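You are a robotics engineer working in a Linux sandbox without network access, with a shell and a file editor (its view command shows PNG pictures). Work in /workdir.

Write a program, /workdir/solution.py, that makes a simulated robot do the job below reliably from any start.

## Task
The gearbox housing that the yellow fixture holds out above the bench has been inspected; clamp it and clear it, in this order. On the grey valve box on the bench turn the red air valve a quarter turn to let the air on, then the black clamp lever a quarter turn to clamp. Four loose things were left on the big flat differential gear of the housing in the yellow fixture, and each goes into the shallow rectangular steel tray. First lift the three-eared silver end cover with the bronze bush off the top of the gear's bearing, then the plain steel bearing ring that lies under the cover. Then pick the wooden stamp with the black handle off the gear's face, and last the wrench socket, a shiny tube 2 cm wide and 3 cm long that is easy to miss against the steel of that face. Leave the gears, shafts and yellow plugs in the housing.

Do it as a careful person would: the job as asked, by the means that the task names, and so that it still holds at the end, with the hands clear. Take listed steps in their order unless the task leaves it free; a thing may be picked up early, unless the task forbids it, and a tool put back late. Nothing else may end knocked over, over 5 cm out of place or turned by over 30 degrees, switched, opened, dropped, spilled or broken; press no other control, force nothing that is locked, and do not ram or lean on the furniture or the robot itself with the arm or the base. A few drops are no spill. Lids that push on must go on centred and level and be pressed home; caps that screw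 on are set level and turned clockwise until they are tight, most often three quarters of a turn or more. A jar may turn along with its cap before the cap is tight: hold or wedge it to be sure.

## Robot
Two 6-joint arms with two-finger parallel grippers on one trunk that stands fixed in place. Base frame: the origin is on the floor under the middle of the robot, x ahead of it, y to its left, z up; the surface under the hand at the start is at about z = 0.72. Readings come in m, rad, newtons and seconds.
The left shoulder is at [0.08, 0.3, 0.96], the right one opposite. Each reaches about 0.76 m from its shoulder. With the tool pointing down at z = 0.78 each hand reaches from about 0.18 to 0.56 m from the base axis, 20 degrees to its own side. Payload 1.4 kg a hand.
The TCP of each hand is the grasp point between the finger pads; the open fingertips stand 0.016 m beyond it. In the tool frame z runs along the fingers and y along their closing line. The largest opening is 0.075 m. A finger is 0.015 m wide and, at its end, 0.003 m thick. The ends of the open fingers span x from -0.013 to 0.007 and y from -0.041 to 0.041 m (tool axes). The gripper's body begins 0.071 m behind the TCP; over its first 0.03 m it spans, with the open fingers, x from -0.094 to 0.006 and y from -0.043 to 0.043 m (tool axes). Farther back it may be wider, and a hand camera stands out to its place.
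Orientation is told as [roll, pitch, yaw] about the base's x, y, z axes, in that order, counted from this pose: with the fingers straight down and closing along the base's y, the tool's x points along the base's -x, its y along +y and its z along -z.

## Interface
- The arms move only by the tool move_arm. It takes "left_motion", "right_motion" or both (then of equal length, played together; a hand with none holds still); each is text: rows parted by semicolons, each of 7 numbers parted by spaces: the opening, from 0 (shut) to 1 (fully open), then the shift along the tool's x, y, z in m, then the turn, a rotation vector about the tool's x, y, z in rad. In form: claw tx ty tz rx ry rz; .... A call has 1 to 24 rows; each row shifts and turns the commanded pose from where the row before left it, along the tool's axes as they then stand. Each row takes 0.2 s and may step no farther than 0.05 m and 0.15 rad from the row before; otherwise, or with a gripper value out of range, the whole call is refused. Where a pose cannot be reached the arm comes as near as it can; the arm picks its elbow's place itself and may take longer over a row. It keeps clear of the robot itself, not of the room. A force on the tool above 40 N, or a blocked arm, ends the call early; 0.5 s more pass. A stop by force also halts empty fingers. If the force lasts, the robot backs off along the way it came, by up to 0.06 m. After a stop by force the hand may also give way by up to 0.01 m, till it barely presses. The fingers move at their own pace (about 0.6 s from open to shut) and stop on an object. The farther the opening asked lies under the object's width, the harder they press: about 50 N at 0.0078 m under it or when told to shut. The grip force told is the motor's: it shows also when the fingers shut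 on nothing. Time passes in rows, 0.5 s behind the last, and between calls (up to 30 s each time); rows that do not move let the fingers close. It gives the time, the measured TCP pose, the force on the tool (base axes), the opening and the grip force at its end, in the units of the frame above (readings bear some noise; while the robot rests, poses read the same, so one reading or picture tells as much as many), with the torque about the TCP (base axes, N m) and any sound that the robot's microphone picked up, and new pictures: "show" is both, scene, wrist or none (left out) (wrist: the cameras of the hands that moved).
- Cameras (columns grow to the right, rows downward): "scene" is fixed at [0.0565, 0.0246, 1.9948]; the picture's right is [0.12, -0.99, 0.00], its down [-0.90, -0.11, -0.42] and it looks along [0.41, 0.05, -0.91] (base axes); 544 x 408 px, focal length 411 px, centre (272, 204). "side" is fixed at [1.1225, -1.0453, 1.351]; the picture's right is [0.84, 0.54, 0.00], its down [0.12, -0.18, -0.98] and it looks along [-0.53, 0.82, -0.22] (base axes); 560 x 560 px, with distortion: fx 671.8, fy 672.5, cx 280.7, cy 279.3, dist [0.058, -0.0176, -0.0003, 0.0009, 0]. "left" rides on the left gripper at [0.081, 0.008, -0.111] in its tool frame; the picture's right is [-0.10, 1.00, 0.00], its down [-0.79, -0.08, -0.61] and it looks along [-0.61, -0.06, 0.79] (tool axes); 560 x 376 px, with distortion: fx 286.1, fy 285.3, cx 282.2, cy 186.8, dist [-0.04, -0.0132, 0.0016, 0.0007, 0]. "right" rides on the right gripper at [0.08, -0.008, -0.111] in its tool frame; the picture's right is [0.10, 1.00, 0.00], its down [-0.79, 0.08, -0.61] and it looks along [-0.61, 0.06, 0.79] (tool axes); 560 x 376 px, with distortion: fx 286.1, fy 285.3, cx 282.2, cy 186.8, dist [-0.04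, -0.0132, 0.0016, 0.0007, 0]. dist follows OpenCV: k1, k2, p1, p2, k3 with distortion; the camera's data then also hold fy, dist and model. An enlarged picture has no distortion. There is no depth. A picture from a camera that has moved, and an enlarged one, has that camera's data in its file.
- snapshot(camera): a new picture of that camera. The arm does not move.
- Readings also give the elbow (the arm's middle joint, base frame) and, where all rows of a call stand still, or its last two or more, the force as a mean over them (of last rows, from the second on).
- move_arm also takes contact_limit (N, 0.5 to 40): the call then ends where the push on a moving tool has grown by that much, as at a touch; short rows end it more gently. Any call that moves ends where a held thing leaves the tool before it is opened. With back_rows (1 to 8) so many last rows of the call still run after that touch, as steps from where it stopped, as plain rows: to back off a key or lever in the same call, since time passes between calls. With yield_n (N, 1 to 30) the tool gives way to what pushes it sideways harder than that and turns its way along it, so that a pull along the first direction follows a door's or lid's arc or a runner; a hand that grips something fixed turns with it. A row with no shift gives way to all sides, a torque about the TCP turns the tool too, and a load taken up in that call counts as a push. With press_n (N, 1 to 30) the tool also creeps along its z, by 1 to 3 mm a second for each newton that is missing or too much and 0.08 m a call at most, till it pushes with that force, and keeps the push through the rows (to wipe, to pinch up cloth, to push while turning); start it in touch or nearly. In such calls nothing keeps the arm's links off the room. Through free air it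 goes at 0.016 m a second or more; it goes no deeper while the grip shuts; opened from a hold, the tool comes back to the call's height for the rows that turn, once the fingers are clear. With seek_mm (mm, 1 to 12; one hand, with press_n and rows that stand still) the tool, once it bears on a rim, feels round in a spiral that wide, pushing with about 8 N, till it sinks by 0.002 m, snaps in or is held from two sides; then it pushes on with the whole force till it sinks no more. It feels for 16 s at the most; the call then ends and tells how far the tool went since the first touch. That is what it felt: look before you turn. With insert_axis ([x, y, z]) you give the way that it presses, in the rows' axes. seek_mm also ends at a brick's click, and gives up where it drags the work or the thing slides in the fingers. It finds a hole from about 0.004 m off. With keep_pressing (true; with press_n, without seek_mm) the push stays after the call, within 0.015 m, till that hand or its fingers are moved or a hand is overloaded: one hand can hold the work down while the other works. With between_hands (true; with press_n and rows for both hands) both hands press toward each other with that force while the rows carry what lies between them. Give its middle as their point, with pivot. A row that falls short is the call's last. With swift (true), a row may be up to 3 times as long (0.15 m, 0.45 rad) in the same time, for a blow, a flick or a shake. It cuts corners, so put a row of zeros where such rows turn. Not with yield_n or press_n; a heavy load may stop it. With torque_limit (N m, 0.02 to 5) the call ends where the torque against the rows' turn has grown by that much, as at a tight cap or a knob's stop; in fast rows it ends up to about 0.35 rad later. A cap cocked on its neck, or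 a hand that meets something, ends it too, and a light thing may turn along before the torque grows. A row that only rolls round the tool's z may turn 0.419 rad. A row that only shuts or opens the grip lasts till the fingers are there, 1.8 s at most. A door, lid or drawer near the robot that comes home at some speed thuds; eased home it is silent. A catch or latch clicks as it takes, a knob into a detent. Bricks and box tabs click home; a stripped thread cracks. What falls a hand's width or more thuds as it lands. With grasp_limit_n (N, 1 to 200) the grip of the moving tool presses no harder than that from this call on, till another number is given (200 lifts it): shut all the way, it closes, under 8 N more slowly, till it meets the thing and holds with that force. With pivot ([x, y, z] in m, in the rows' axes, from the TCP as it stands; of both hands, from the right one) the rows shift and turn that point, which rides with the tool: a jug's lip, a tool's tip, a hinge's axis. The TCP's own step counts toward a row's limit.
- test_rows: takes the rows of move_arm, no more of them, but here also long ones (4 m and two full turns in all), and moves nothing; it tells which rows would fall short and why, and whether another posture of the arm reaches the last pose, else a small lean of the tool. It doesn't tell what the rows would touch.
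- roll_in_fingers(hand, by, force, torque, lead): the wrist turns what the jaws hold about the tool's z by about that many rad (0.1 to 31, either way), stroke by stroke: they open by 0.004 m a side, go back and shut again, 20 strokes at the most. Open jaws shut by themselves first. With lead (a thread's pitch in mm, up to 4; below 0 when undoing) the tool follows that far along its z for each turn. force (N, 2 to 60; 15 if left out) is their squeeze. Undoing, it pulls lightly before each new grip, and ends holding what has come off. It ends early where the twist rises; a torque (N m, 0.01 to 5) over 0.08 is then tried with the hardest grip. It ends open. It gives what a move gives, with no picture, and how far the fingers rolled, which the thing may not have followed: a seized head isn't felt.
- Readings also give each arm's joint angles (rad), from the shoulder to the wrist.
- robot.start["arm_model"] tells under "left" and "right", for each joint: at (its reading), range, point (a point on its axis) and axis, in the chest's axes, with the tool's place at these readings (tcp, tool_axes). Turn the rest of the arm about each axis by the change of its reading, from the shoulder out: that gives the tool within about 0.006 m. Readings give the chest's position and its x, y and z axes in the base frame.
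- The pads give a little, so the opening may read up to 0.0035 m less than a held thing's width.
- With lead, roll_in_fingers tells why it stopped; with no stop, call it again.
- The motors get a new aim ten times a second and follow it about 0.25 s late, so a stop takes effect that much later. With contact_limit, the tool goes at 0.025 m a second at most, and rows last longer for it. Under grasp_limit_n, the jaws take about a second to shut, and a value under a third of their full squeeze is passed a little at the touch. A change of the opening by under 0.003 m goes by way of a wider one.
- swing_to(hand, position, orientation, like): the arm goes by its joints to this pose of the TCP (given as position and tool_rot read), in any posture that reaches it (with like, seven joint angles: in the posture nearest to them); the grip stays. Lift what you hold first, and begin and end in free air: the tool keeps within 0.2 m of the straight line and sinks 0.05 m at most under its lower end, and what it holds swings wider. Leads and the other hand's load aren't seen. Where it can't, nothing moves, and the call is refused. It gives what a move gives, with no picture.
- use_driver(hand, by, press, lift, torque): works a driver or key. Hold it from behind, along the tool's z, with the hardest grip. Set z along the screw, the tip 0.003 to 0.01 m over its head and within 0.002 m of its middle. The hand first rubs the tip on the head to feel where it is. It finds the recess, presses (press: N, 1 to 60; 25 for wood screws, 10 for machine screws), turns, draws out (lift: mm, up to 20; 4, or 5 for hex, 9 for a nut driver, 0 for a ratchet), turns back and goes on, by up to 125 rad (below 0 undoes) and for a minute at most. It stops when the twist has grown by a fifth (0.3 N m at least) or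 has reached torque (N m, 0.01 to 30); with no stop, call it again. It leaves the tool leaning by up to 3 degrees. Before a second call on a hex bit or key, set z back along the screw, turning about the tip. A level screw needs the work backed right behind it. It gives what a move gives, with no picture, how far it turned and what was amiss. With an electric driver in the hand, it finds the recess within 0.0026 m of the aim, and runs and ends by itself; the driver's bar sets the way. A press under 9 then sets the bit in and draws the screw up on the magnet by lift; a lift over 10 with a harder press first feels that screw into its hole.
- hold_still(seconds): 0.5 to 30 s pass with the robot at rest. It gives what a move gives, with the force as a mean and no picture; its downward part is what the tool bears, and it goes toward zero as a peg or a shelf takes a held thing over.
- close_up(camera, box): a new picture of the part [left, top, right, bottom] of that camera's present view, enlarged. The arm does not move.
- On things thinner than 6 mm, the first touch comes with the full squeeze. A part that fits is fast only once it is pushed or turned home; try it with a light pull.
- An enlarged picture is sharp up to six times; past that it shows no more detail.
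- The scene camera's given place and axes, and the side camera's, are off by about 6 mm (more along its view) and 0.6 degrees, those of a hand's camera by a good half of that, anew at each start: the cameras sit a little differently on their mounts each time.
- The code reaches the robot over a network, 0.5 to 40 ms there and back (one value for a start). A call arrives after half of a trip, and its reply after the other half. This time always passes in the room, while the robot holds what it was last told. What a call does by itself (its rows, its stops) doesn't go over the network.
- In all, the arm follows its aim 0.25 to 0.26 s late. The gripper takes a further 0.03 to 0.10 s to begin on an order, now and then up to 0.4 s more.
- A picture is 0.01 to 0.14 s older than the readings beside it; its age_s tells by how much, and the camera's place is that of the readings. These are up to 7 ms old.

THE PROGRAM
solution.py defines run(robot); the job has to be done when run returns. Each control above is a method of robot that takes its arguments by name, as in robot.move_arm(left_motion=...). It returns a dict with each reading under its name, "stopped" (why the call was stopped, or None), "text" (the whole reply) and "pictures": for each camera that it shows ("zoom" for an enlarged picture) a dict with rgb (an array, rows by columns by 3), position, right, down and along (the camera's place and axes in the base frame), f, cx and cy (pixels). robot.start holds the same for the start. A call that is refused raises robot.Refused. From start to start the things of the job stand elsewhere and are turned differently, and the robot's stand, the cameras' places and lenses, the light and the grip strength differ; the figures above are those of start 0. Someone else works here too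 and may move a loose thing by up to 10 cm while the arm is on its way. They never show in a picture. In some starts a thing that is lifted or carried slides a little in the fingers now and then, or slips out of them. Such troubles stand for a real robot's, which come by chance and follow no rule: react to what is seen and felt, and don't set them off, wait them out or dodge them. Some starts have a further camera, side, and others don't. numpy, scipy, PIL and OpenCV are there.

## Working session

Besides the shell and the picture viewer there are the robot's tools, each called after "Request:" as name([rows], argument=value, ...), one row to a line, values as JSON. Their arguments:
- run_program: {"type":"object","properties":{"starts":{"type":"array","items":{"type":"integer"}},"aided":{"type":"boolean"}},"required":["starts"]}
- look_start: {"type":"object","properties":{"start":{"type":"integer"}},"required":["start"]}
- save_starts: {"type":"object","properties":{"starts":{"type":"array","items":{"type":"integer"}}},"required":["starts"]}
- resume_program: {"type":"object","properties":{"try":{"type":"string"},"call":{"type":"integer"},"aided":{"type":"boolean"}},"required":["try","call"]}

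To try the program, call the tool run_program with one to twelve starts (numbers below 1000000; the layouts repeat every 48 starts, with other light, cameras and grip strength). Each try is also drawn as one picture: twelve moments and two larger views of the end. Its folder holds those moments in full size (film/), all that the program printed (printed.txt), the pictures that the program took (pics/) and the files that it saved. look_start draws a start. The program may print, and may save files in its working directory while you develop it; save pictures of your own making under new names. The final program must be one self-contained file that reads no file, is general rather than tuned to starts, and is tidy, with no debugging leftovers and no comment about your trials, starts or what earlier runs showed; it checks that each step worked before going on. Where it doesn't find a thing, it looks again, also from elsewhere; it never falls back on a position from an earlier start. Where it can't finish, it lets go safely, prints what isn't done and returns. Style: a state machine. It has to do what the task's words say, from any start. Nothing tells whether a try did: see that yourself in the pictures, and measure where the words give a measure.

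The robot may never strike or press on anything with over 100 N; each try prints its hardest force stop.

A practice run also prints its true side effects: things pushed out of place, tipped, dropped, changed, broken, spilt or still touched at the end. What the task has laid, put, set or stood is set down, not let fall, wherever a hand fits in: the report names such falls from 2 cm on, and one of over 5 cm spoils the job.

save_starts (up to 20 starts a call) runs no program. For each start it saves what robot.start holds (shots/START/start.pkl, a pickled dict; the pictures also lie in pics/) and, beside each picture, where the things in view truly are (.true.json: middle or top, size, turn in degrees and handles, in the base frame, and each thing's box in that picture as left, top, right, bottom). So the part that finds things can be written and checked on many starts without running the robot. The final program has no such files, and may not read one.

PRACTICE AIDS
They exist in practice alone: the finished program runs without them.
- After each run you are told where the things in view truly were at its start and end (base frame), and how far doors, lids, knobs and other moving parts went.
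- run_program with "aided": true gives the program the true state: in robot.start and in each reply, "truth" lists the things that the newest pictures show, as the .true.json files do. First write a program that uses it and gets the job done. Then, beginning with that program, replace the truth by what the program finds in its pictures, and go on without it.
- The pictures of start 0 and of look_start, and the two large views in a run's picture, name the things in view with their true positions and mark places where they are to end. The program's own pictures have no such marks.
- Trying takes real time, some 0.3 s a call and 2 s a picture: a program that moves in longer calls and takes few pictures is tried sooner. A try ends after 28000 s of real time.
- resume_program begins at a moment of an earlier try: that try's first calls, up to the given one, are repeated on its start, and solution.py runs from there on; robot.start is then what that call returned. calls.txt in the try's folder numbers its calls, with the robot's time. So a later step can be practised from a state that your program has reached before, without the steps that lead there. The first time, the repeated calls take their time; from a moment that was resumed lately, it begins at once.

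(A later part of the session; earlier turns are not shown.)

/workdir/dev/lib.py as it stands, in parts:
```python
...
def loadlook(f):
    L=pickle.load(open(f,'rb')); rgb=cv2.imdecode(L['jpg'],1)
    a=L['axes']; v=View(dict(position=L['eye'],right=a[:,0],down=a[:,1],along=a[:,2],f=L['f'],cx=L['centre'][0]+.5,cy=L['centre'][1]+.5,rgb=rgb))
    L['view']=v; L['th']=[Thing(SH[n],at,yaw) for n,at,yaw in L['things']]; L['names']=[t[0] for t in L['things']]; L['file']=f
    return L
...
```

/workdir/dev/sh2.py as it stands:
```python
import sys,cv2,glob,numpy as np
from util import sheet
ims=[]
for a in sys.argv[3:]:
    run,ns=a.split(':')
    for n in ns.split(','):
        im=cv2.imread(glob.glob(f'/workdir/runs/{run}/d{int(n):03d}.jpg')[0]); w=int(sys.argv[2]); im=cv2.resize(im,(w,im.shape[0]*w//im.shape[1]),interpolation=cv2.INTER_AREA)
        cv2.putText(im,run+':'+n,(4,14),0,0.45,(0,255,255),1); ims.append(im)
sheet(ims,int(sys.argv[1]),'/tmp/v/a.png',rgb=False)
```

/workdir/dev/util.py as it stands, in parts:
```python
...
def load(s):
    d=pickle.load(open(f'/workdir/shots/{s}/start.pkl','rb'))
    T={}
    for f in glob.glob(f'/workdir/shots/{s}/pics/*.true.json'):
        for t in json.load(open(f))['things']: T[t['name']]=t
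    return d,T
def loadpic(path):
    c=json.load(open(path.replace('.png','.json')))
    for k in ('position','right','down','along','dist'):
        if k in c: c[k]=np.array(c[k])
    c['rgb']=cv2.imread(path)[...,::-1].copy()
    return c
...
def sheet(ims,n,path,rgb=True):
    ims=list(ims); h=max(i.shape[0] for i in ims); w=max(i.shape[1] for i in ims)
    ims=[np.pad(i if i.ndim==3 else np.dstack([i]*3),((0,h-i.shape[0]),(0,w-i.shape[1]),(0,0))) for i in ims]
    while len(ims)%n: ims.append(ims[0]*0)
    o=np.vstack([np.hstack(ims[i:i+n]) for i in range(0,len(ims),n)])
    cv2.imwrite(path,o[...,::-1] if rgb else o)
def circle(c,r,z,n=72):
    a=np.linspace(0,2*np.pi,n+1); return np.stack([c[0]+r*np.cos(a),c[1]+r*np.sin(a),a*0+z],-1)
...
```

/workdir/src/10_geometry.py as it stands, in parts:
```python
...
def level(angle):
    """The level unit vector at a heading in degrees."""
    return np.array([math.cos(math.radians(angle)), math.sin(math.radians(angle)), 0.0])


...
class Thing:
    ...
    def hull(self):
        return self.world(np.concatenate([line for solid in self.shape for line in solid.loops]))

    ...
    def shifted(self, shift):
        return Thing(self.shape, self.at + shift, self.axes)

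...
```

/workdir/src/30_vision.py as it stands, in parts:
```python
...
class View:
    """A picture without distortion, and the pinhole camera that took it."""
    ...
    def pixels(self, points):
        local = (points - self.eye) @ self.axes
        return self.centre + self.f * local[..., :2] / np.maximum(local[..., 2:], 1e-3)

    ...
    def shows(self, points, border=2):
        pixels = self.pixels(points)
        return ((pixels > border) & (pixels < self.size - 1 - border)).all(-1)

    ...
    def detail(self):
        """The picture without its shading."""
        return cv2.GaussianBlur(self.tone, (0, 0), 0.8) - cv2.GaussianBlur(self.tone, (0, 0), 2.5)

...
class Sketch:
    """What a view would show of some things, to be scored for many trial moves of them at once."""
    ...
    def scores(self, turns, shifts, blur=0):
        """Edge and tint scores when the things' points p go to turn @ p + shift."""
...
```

```bash
cd /workdir/dev; export PYTHONPATH=.:$PYTHONPATH; grep -E "changes" ../runs/044_start13/log.txt | head -8 | tr '\n' ' '; echo; grep -E "changes" ../runs/044_start36/log.txt | tail -7 | tr '\n' ' '; echo; sed -n '/DROP stamp/,/DROP socket/p' ../runs/044_start19/log.txt | grep -vE "recognise|changes" | cut -c1-170 | head -48; grep -A3 -B3 "^\[13[69]" ../runs/044_start11/moves.txt | cut -c1-170
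```

```text
[ 62.7]   changes 15 3 [138.0]   changes 22 1 [212.0]   changes 28 2 [277.9]   changes 32 3 [382.8]   changes 37 1 [513.1]   changes 44 2 [605.1]   changes 48 1 [665.7]   changes 51 2 
[1238.3]   changes 103 2 [1350.7]   changes 114 0 [1352.6]   changes 115 1 [1357.4]   changes 117 1 [1366.6]   changes 121 0 [1371.0]   changes 122 1 [1376.0]   changes 124 1 
[285.4] DROP stamp [ 382.2 -309.7  937.3]
[286.8]   heard heard: thud
[286.8]   jaws 0.6666666666666667 0.0498 F [ 1.  -0.3 -1. ]
[286.8] STATE recover stamp real 576
[288.2]   jaws 0.0 0.0 F [ 0.5 -0.7 -1.1]
[288.2] STATE search stamp real 577
[291.3]   move [ 428.2 -303.7 1270. ] dip 30 miss [ 2.5  0.2 -1. ] lag [ 1.6  1.4 -0.2] w 0.0 elbow 0.838
[291.3]     TRUTH inspection stamp [ 379. -361.  733.] 75.0 tilt 91 [0.719, 0.746]
[291.3] STATE view_astray stamp real 612
[307.4]   move [ 283.3 -282.8  880. ] dip 76 miss [-3.9 -0.7 -2.4] lag [-2.4  0.8 -2.6] w 75.1 elbow 2.393
[307.4]   register tray 50 e 0.49 off [-8.3  1.  -0.5] [-1.1  3.9  1. ] change [-0.8 -0.5 -0.7] [0.  0.2 0.3] q [-0.4 -0.1 -0.8  4.9 -0.8  0.5] [ 8.1  1.  -2.3]
[310.4]   move [ 317.  -341.4  876.7] dip 70 miss [ 4.3 -1.5  0.6] lag [ 2.  -0.7 -1.8] w 75.1 elbow 2.4
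[310.4]   seek inspection stamp [51] at [ 374.5 -360.3  747.9] yaw 131 moved [ 29.4 -19.1   2.9] e 0.34 t 0.00
[310.4]   plan_pinch [ 425.3 -368.   745.1] [-10.3  54.   21.2] local [-1.   0.1 56.9] opening 50 merit 4.6
[310.4] STATE pinch stamp real 633
[316.0]   move [ 374.9 -382.6  855.4] dip 54 miss [-1.6  1.9 -1.2] lag [ 0.4  1.3 -3.2] w 50.0 elbow 2.438
[317.5]   move [ 381.2 -380.8  797.8] dip 54 miss [-1.3  1.4 -0.6] lag [-0.9  2.7 -3.8] w 50.0 elbow 2.508
[317.5]   seek inspection stamp [52] at [ 363.  -369.   739.7] yaw 131 moved [-11.6  -8.8  -8.2] e 0.24 t 0.00
[317.5] TROUBLE the stamp is not where it was
[317.5] STATE recover stamp real 643
[321.9]   move [ 363.  -387.6  870.2] dip 54 miss [ 2.6 -2.2  4.4] lag [ 2.5 -2.3  4.5] w 50.0 elbow 2.443
[321.9] STATE search stamp real 646
[325.6]   move [ 428.2 -303.7 1270. ] dip 30 miss [-2.7  1.2 -4.2] lag [ 0.  -1.1  0. ] w 50.0 elbow 0.799
[325.6] STATE view_astray stamp real 659
[332.0]   move [ 283.3 -282.8  880. ] dip 76 miss [-1.4  1.1  1.6] lag [-1.3  0.1  1.6] w 75.1 elbow 2.407
[332.0]   register tray 54 e 0.49 off [-8.2 -1.   0.2] [-1.5  3.6  0.8] change [ 0.  -2.   0.7] [-0.4 -0.4 -0.2] q [-0.5 -0.3 -0.9  4.9 -1.2  0.2] [ 7.  -1.8 -2.9]
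[335.2]   move [ 316.4 -342.9  879.9] dip 70 miss [ 3.7 -1.1 -0.1] lag [ 2.4 -1.1  1.8] w 75.1 elbow 2.379
[335.2]   seek inspection stamp [55] at [ 376.7 -361.4  748.2] yaw 168 moved [ 31.2 -20.9   0.9] e 0.33 t 0.00
[335.2]   plan_pinch [ 404.1 -369.8  750.1] [-17.2  90.   -0.7] local [ 0. -0. 31.] opening 38 merit 3.6
[335.2] STATE pinch stamp real 682
[341.2]   move [ 404.4 -368.8  880. ] dip 90 miss [ 35.1  -9.8 -23.2] lag [ 37.5 -10.7 -20. ] w 37.9 elbow 1.642
[342.3]   STOP stopped in row 3 (right hand): the arm was blocked (forearm on something outside); the commanded pose is now the measured one
[342.3] TROUBLE the right arm stopped in row 3 (right hand): the arm was blocked (forearm on something outside); the commanded pose is now the measured one
[342.3] STATE recover stamp real 689
[342.3] STATE search stamp real 689
[346.5]   move [ 428.2 -303.7 1270. ] dip 30 miss [1.3 2.2 1.5] lag [1.6 2.2 1.4] w 37.9 elbow 0.899
[346.5] STATE view_astray stamp real 699
[352.3]   move [ 283.3 -282.8  880. ] dip 76 miss [-11.7  -1.5   2.9] lag [-9.9  0.7  4.3] w 75.0 elbow 2.375
[352.3]   register tray 57 e 0.48 off [-9.4 -2.9 -0.2] [-1.9  3.3  0.8] change [-1.3 -1.5 -0.5] [-0.5 -0.3  0. ] q [-0.6 -0.5 -0.9  4.8 -1.8  0.2] [ 5.1 -4.5 -4. ]
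[355.1]   move [ 316.  -343.1  879.7] dip 70 miss [ 7.   0.8 -0.9] lag [-2.9  1.7  3.8] w 75.0 elbow 2.381
[355.1]   seek inspection stamp [58] at [ 321.3 -359.1  740. ] yaw 173 moved [-23.9 -18.3  -7.3] e 0.29 t 0.00
[355.1] TROUBLE the stamp is not where it was
[355.1] STATE recover stamp real 712
[355.1] STATE search stamp real 712
[360.1]   move [ 428.2 -303.7 1270. ] dip 30 miss [ 4.3 -1.9 -1.4] lag [ 1.7 -0.4  2.2] w 75.0 elbow 0.84
[386.9]   move [ 373.2 -126.3 1270. ] dip 30 miss [0.6 2.5 0.8] lag [2.2 2.2 3.1] w 75.0 elbow 0.831
[386.9] STATE view_astray stamp real 881
[425.1]   move [ 283.3 -282.8  880. ] dip 76 miss [-11.6  -1.    3.7] lag [-9.2  1.1  6.7] w 75.0 elbow 2.37
[123.6] left 7 cmd [302.  -48.8 879.8] read-cmd [ 2.  -0.   2.3] [-0.3 -0.6  0.5] F [-4.   7.4 -0.7] w 75.0 [0.97, 0.79, 0.0, 1.11, 1.19, 1.58, -0.03] []
[127.9] left 5 cmd [376.7 -27.5 872.6] read-cmd [-1.   0.7 -4.5] [ 0.7  0.3 -0.5] F [ 7.3 -7.   0.2] w 75.0 [0.78, 0.62, 0.0, 1.45, 0.74, 1.52, -0.0] []
[134.5] left 3 cmd [418.6 -47.6 908.4] read-cmd [-0.2 -0.1  3.2] [-0.1 -0.7 -0.4] F [-7.6  5.8 -2.1] w 43.0 [0.71, 0.79, 0.0, 1.0, 1.01, 1.39, 0.01] []
[136.1] left 5 cmd [419.2 -49.5 841.1] read-cmd [ 1.4 -1.3  8. ] [-0.3 -0.7 -0.1] F [-6.4  5.2  1.7] w 43.0 [0.71, 0.86, 0.0, 1.12, 0.84, 1.39, 0.02] []
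[139.2] left 5 cmd [416.4 -45.8 805.1] read-cmd [ 2.5 -2.4  8. ] [-0.5 -0.8  0.2] F [-0.2 -0.2  2.8] w 43.0 [0.71, 0.89, 0.0, 1.22, 0.71, 1.39, 0.02] []
[143.8] left 12 cmd [414.9 -39.  891.2] read-cmd [-2.2 -0.8 -9.2] [0.7 0.7 0.3] F [ 0.4 -0.5 -0.8] w 43.0 [0.7, 0.79, 0.0, 1.11, 0.93, 1.39, 0.01] []
[148.6] left 21 cmd [ 398.4  295.5 1280.4] read-cmd [1.3 1.2 2.3] [-0.1 -0.5 -0.1] F [0.9 1.1 5.1] w 43.0 [-0.03, -0.04, 0.0, 0.86, 1.24, 1.5, 0.04] []
[197.4] left 6 cmd [ 349.3  135.6 1268.9] read-cmd [-0.8  2.1  0.5] [-0.2  0.2  0.3] F [1.9 0.7 2.4] w 43.0 [0.47, -0.09, 0.0, 0.95, 1.23, 1.5, 0.03] []
```

```bash
cd /workdir/dev; export PYTHONPATH=.:$PYTHONPATH; python sh2.py 3 560 044_start19:49,51,52,55 044_start13:15,32 044_start36:103,115,117 044_start11:22,23,25
```

```text
(no output)
```

View /tmp/v/a.png

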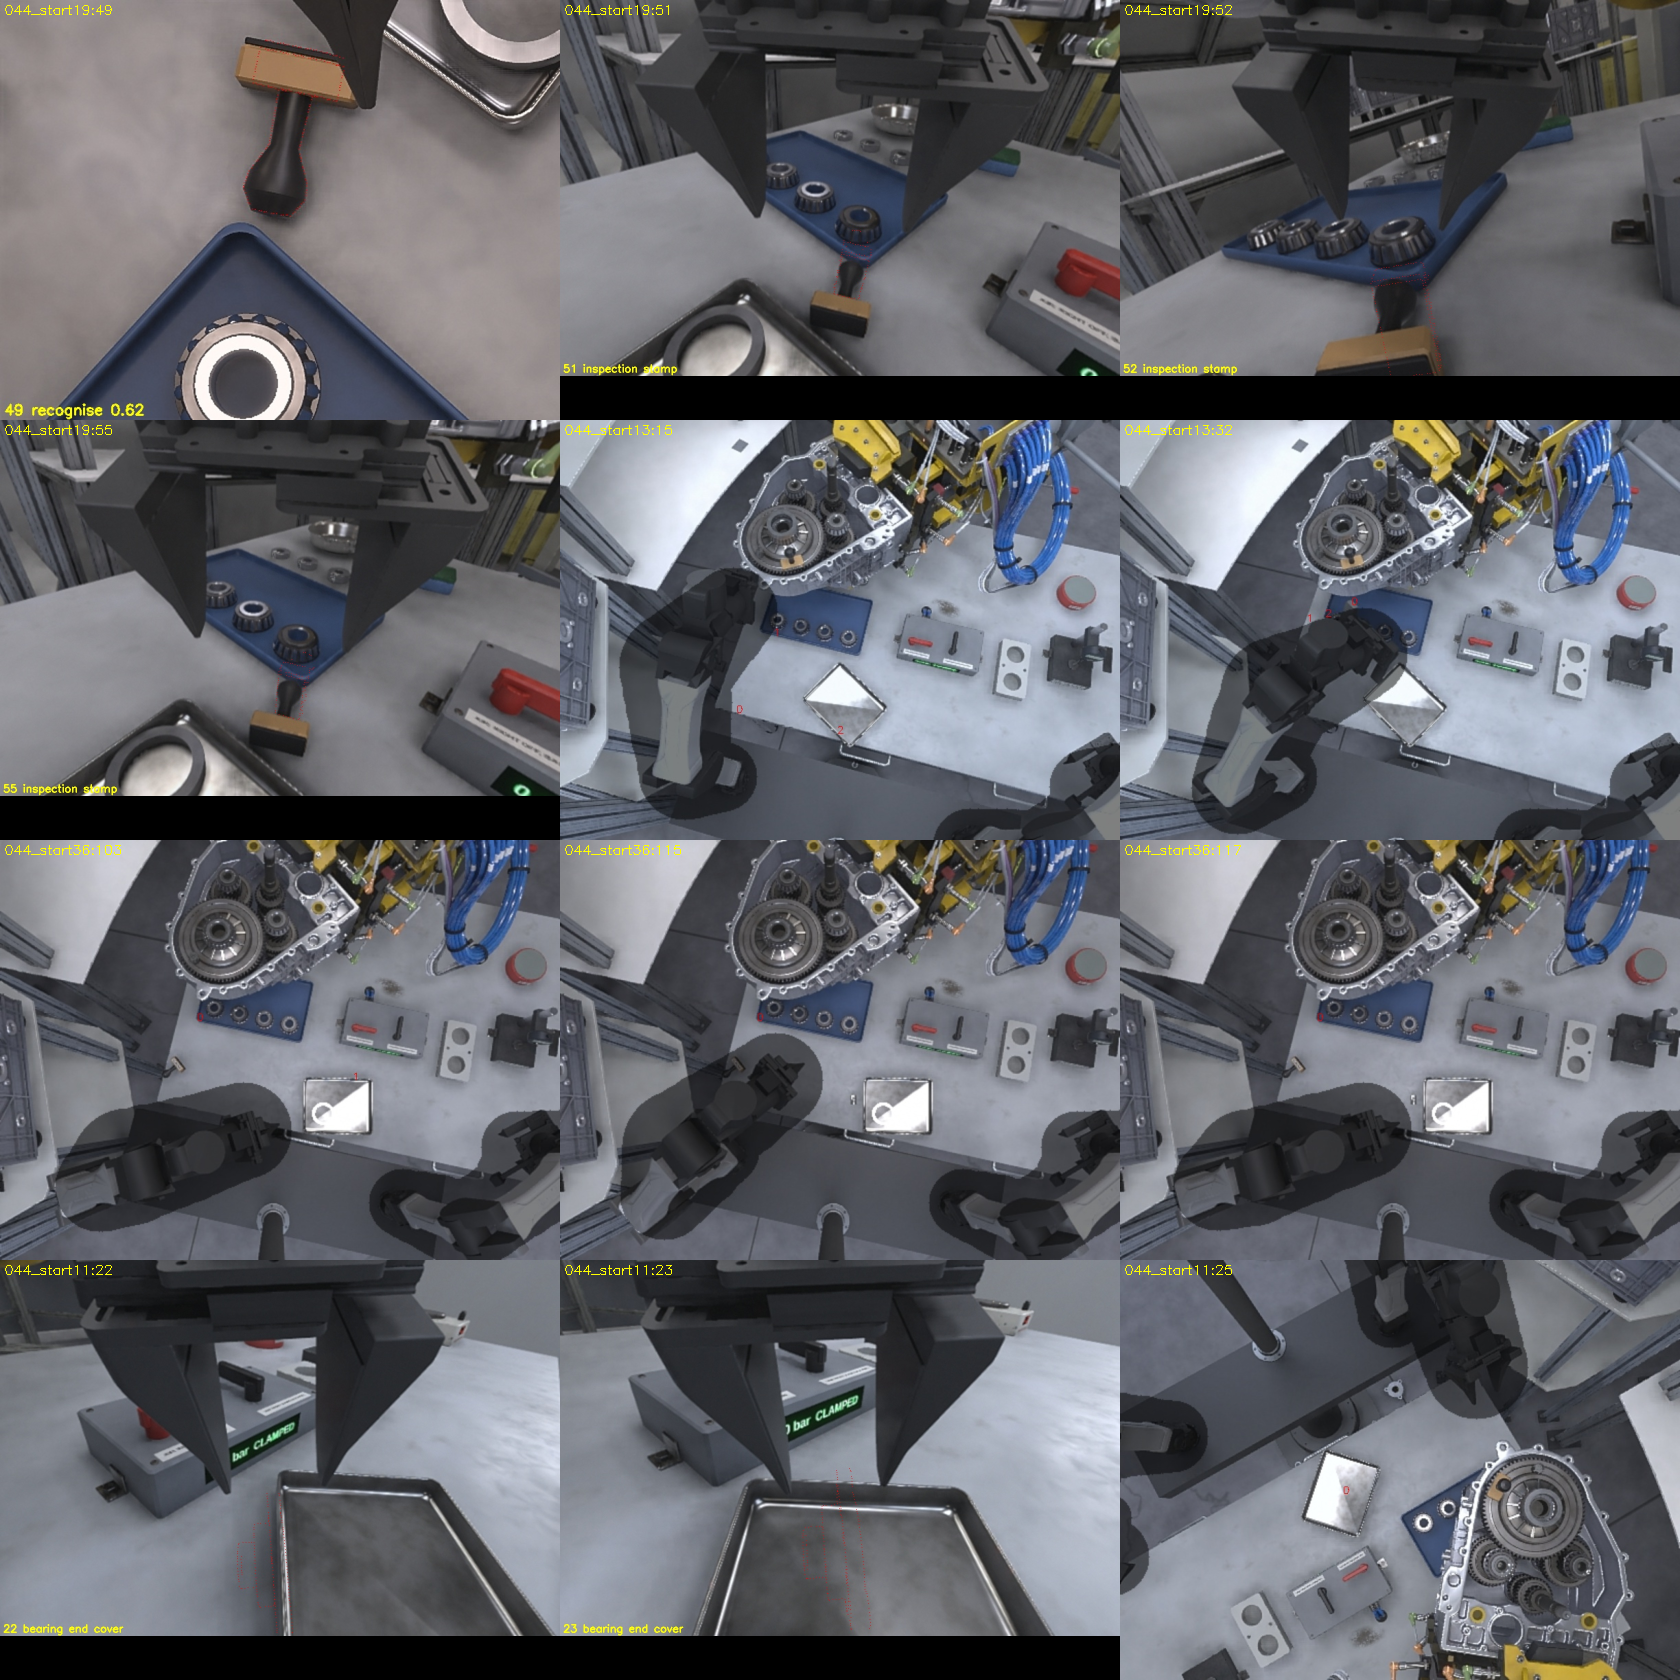

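```bash
cd /workdir/dev; export PYTHONPATH=.:$PYTHONPATH; python - <<'E'
import cv2,numpy as np
r='/workdir/runs/044_start19/d%03d.jpg'
a=cv2.imread(r%53)[:420,200:620]; out=[a]
for n in (51,55,58): out.append(cv2.resize(cv2.imread(r%n)[480:720,440:680],(420,420)))
cv2.imwrite('/tmp/v/a.png',np.hstack(out))
E
ls ../runs/044_start36/pics | head -8; ls ../runs/044_start36/pics | grep -c scene.png; ls ../runs/044_start36/pics | grep scene.png | tr '\n' ' '; cat util.py
```

```text
000_left.json
000_left.png
000_right.json
000_right.png
000_scene.json
000_scene.png
000_side.json
000_side.png
31
000_scene.png 008_scene.png 045_scene.png 047_scene.png 051_scene.png 068_scene.png 074_scene.png 080_scene.png 098_scene.png 102_scene.png 108_scene.png 126_scene.png 129_scene.png 134_scene.png 150_scene.png 153_scene.png 158_scene.png 172_scene.png 201_scene.png 242_scene.png 271_scene.png 274_scene.png 278_scene.png 284_scene.png 315_scene.png 317_scene.png 320_scene.png 324_scene.png 328_scene.png 330_scene.png 333_scene.png import numpy as np, pickle, json, glob, cv2
def load(s):
    d=pickle.load(open(f'/workdir/shots/{s}/start.pkl','rb'))
    T={}
    for f in glob.glob(f'/workdir/shots/{s}/pics/*.true.json'):
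        for t in json.load(open(f))['things']: T[t['name']]=t
    return d,T
def loadpic(path):
    c=json.load(open(path.replace('.png','.json')))
    for k in ('position','right','down','along','dist'):
        if k in c: c[k]=np.array(c[k])
    c['rgb']=cv2.imread(path)[...,::-1].copy()
    return c
def proj(c,P):
    d=np.asarray(P,float)-c['position']; z=d@c['along']; x=d@c['right']/z; y=d@c['down']/z
    if 'dist' in c:
        k1,k2,p1,p2,k3=c['dist']; r=x*x+y*y; g=1+k1*r+k2*r*r+k3*r**3
        x,y=x*g+2*p1*x*y+p2*(r+2*x*x), y*g+p1*(r+2*y*y)+2*p2*x*y
    return np.stack([c['cx']+c['f']*x,c['cy']+c.get('fy',c['f'])*y],-1)
def rectify(c,ctr,z,half,res):
    n=int(2*half/res); g=(np.arange(n)-(n-1)/2)*res
    X=ctr[0]-g[:,None]+0*g[None]; Y=ctr[1]-g[None]+0*g[:,None]
    uv=proj(c,np.stack([X,Y,X*0+z],-1)).astype(np.float32)-0.5
    return cv2.remap(c['rgb'],uv[...,0],uv[...,1],cv2.INTER_CUBIC)
def sheet(ims,n,path,rgb=True):
    ims=list(ims); h=max(i.shape[0] for i in ims); w=max(i.shape[1] for i in ims)
    ims=[np.pad(i if i.ndim==3 else np.dstack([i]*3),((0,h-i.shape[0]),(0,w-i.shape[1]),(0,0))) for i in ims]
    while len(ims)%n: ims.append(ims[0]*0)
    o=np.vstack([np.hstack(ims[i:i+n]) for i in range(0,len(ims),n)])
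    cv2.imwrite(path,o[...,::-1] if rgb else o)
def circle(c,r,z,n=72):
    a=np.linspace(0,2*np.pi,n+1); return np.stack([c[0]+r*np.cos(a),c[1]+r*np.sin(a),a*0+z],-1)
def poly(im,c,P,col=(255,0,0),s=1):
    P=np.asarray(P); ok=(P-c['position'])@c['along']>0.02
    uv=(proj(c,P)*s-0.5)*16
    for i in range(len(P)-1):
        if ok[i] and ok[i+1] and np.abs(uv[i:i+2]).max()<1e5: cv2.line(im,tuple(uv[i].astype(int)),tuple(uv[i+1].astype(int)),col,1,cv2.LINE_AA,4)
def rect(t,z,hx=.085,hy=.105):
    a=np.radians(t['yaw']); u=np.array([np.cos(a),np.sin(a),0]); v=np.array([-np.sin(a),np.cos(a),0]); c=np.array([*t['centre'][:2],z])
    K=[c+hx*i*u+hy*j*v for i,j in ((1,1),(1,-1),(-1,-1),(-1,1),(1,1))]
    return np.concatenate([np.linspace(K[i],K[i+1],10) for i in range(4)])
```

View /tmp/v/a.png

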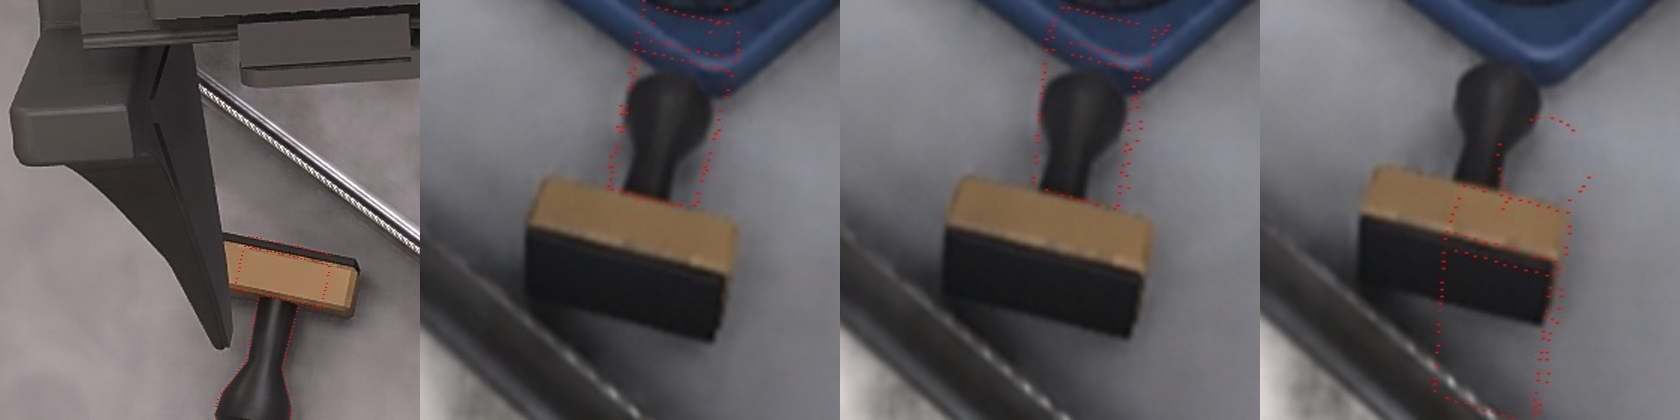

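```bash
cd /workdir/dev; export PYTHONPATH=.:$PYTHONPATH; cat > q2.py <<'E'
from lib import *
rng=np.random.default_rng(0); A=[]
for f in sorted(glob.glob('/workdir/runs/04[0134]_*/look*.pkl')):
    L=pickle.load(open(f,'rb'))
    if L['site']!='tray': continue
    L=loadlook(f); v=L['view']; I=(np.eye(3)[None],np.zeros((1,3)))
    tray=L['th'][0]; sk=Sketch(v,[tray]); e=sk.scores(*I)[0,0]; share=v.shows(tray.hull(),20).mean()
    w=[]
    for k in range(6):
        t=tray.shifted(level(rng.uniform(0,360))*rng.uniform(0.03,0.1)); w.append(Sketch(v,[t]).scores(*I)[0,0])
    A.append((e,L['e'],share,L['laden'],max(w),np.median(w),f[14:]))
A.sort(); print(len(A))
for a in A[:22]: print('%.2f all %.2f share %.2f'%a[:3],a[3],a[6])
print(np.percentile([a[0] for a in A],[5,25,50,75]),np.percentile([a[4] for a in A],[25,50,75,90,99]),np.percentile([a[5] for a in A],[25,50,75,90,99]))
E
python q2.py
```

```text
262
-0.00 all 0.16 share 1.00 False 044_start11/look071.pkl
0.00 all 0.16 share 1.00 False 044_start11/look106.pkl
0.00 all 0.14 share 1.00 False 044_start11/look051.pkl
0.01 all 0.17 share 1.00 False 044_start11/look065.pkl
0.01 all 0.16 share 1.00 False 044_start11/look121.pkl
0.01 all 0.15 share 1.00 False 044_start11/look035.pkl
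0.02 all 0.17 share 1.00 False 044_start11/look119.pkl
0.02 all 0.18 share 1.00 False 044_start11/look084.pkl
0.02 all 0.17 share 1.00 False 044_start11/look123.pkl
0.02 all 0.18 share 1.00 False 044_start11/look039.pkl
0.02 all 0.17 share 1.00 False 044_start11/look082.pkl
0.02 all 0.17 share 1.00 False 044_start11/look069.pkl
0.02 all 0.17 share 1.00 False 044_start11/look067.pkl
0.03 all 0.17 share 1.00 False 044_start11/look037.pkl
0.03 all 0.18 share 1.00 False 044_start11/look088.pkl
0.03 all 0.16 share 1.00 False 044_start11/look125.pkl
0.03 all 0.18 share 1.00 False 044_start11/look090.pkl
0.04 all 0.15 share 1.00 False 044_start11/look086.pkl
0.04 all 0.17 share 1.00 False 044_start11/look063.pkl
0.13 all 0.34 share 0.30 True 041_start67/look024.pkl
0.28 all 0.30 share 1.00 True 041_start131/look049.pkl
0.36 all 0.34 share 0.79 True 041_start131/look037.pkl
[0.0268 0.4724 0.5383 0.6241] [0.0748 0.1159 0.1871 0.2553 0.4157] [-0.0068  0.0179  0.0549  0.1085  0.196 ]
```

```bash
cd /workdir/dev; export PYTHONPATH=.:$PYTHONPATH; cat > q3.py <<'E'
from lib import *
ims=[]
def go(run,back,n,p,r):
    d='/workdir/runs/%s/pics/%03d_scene.png'
    b=View(loadpic(d%(run,back))).detail(); v=View(loadpic(d%(run,n))); now=v.detail()
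    ch=(np.minimum(np.abs(now-b),np.abs(now))-0.5*cv2.dilate(np.abs(b),np.ones((3,3)))).max(2)
    noise=np.median(np.abs(now-b).max(2))
    px=v.pixels(np.array(p)); size=r*v.f/1.35
    out=[]
    for k in (0,1,2):
        m=cv2.GaussianBlur(np.clip(ch-k*noise,0,0.06),(0,0),0.75*size); x,y=int(px[0]),int(px[1]); w=m[y-6:y+7,x-6:x+7]
        out.append('k%d true %.4f med %.4f p70 %.4f'%(k,w.max(),np.median(m),np.percentile(m,70)))
        if k==1: im=cv2.applyColorMap(np.uint8(np.clip(m/0.012,0,1)*255),cv2.COLORMAP_JET)[...,::-1]//2+v.rgb//2; im=im.copy(); cv2.circle(im,(x,y),14,(255,255,255),1); ims.append(im)
    print(run,n,'noise %.4f'%noise,*out)
import os
for run in ('044_start17','044_start40','044_start13','044_start19'): print(run,[int(f[:3]) for f in sorted(os.listdir('/workdir/runs/%s/pics'%run)) if f.endswith('scene.png')])
go('044_start36',51,278,[.295,.395,.73],0.04)
go('044_start36',51,320,[.283,.009,.73],0.017)
go('044_start36',47,317,[.283,.009,.73],0.017)
sheet(ims,3,'/tmp/v/a.png')
E
python q3.py
```

```text
044_start17 [0, 8, 43, 91, 123, 126, 154, 157, 160, 166, 170, 173, 176, 182, 211, 215, 218]
044_start40 [0, 8, 43, 45, 47, 62, 66, 70, 87, 97, 101, 105, 121, 125, 129, 144, 172, 174, 176, 196, 199, 202, 207, 234, 282, 309, 312, 315]
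044_start13 [0, 8, 42, 57, 63, 73, 81, 91, 108, 116, 121, 138, 143, 148, 164, 193, 195, 197, 202, 229, 274, 300, 304, 307]
044_start19 [0, 7, 45, 47, 51, 88, 113, 116, 138, 167, 184, 196, 205, 211, 225, 231, 246, 273, 277, 283]
044_start36 278 noise 0.0055 k0 true 0.0246 med 0.0004 p70 0.0007 k1 true 0.0229 med 0.0000 p70 0.0001 k2 true 0.0216 med 0.0000 p70 0.0000
044_start36 320 noise 0.0055 k0 true 0.0305 med 0.0003 p70 0.0006 k1 true 0.0280 med 0.0000 p70 0.0000 k2 true 0.0259 med 0.0000 p70 0.0000
044_start36 317 noise 0.0057 k0 true 0.0297 med 0.0003 p70 0.0007 k1 true 0.0273 med 0.0000 p70 0.0000 k2 true 0.0253 med 0.0000 p70 0.0000
```

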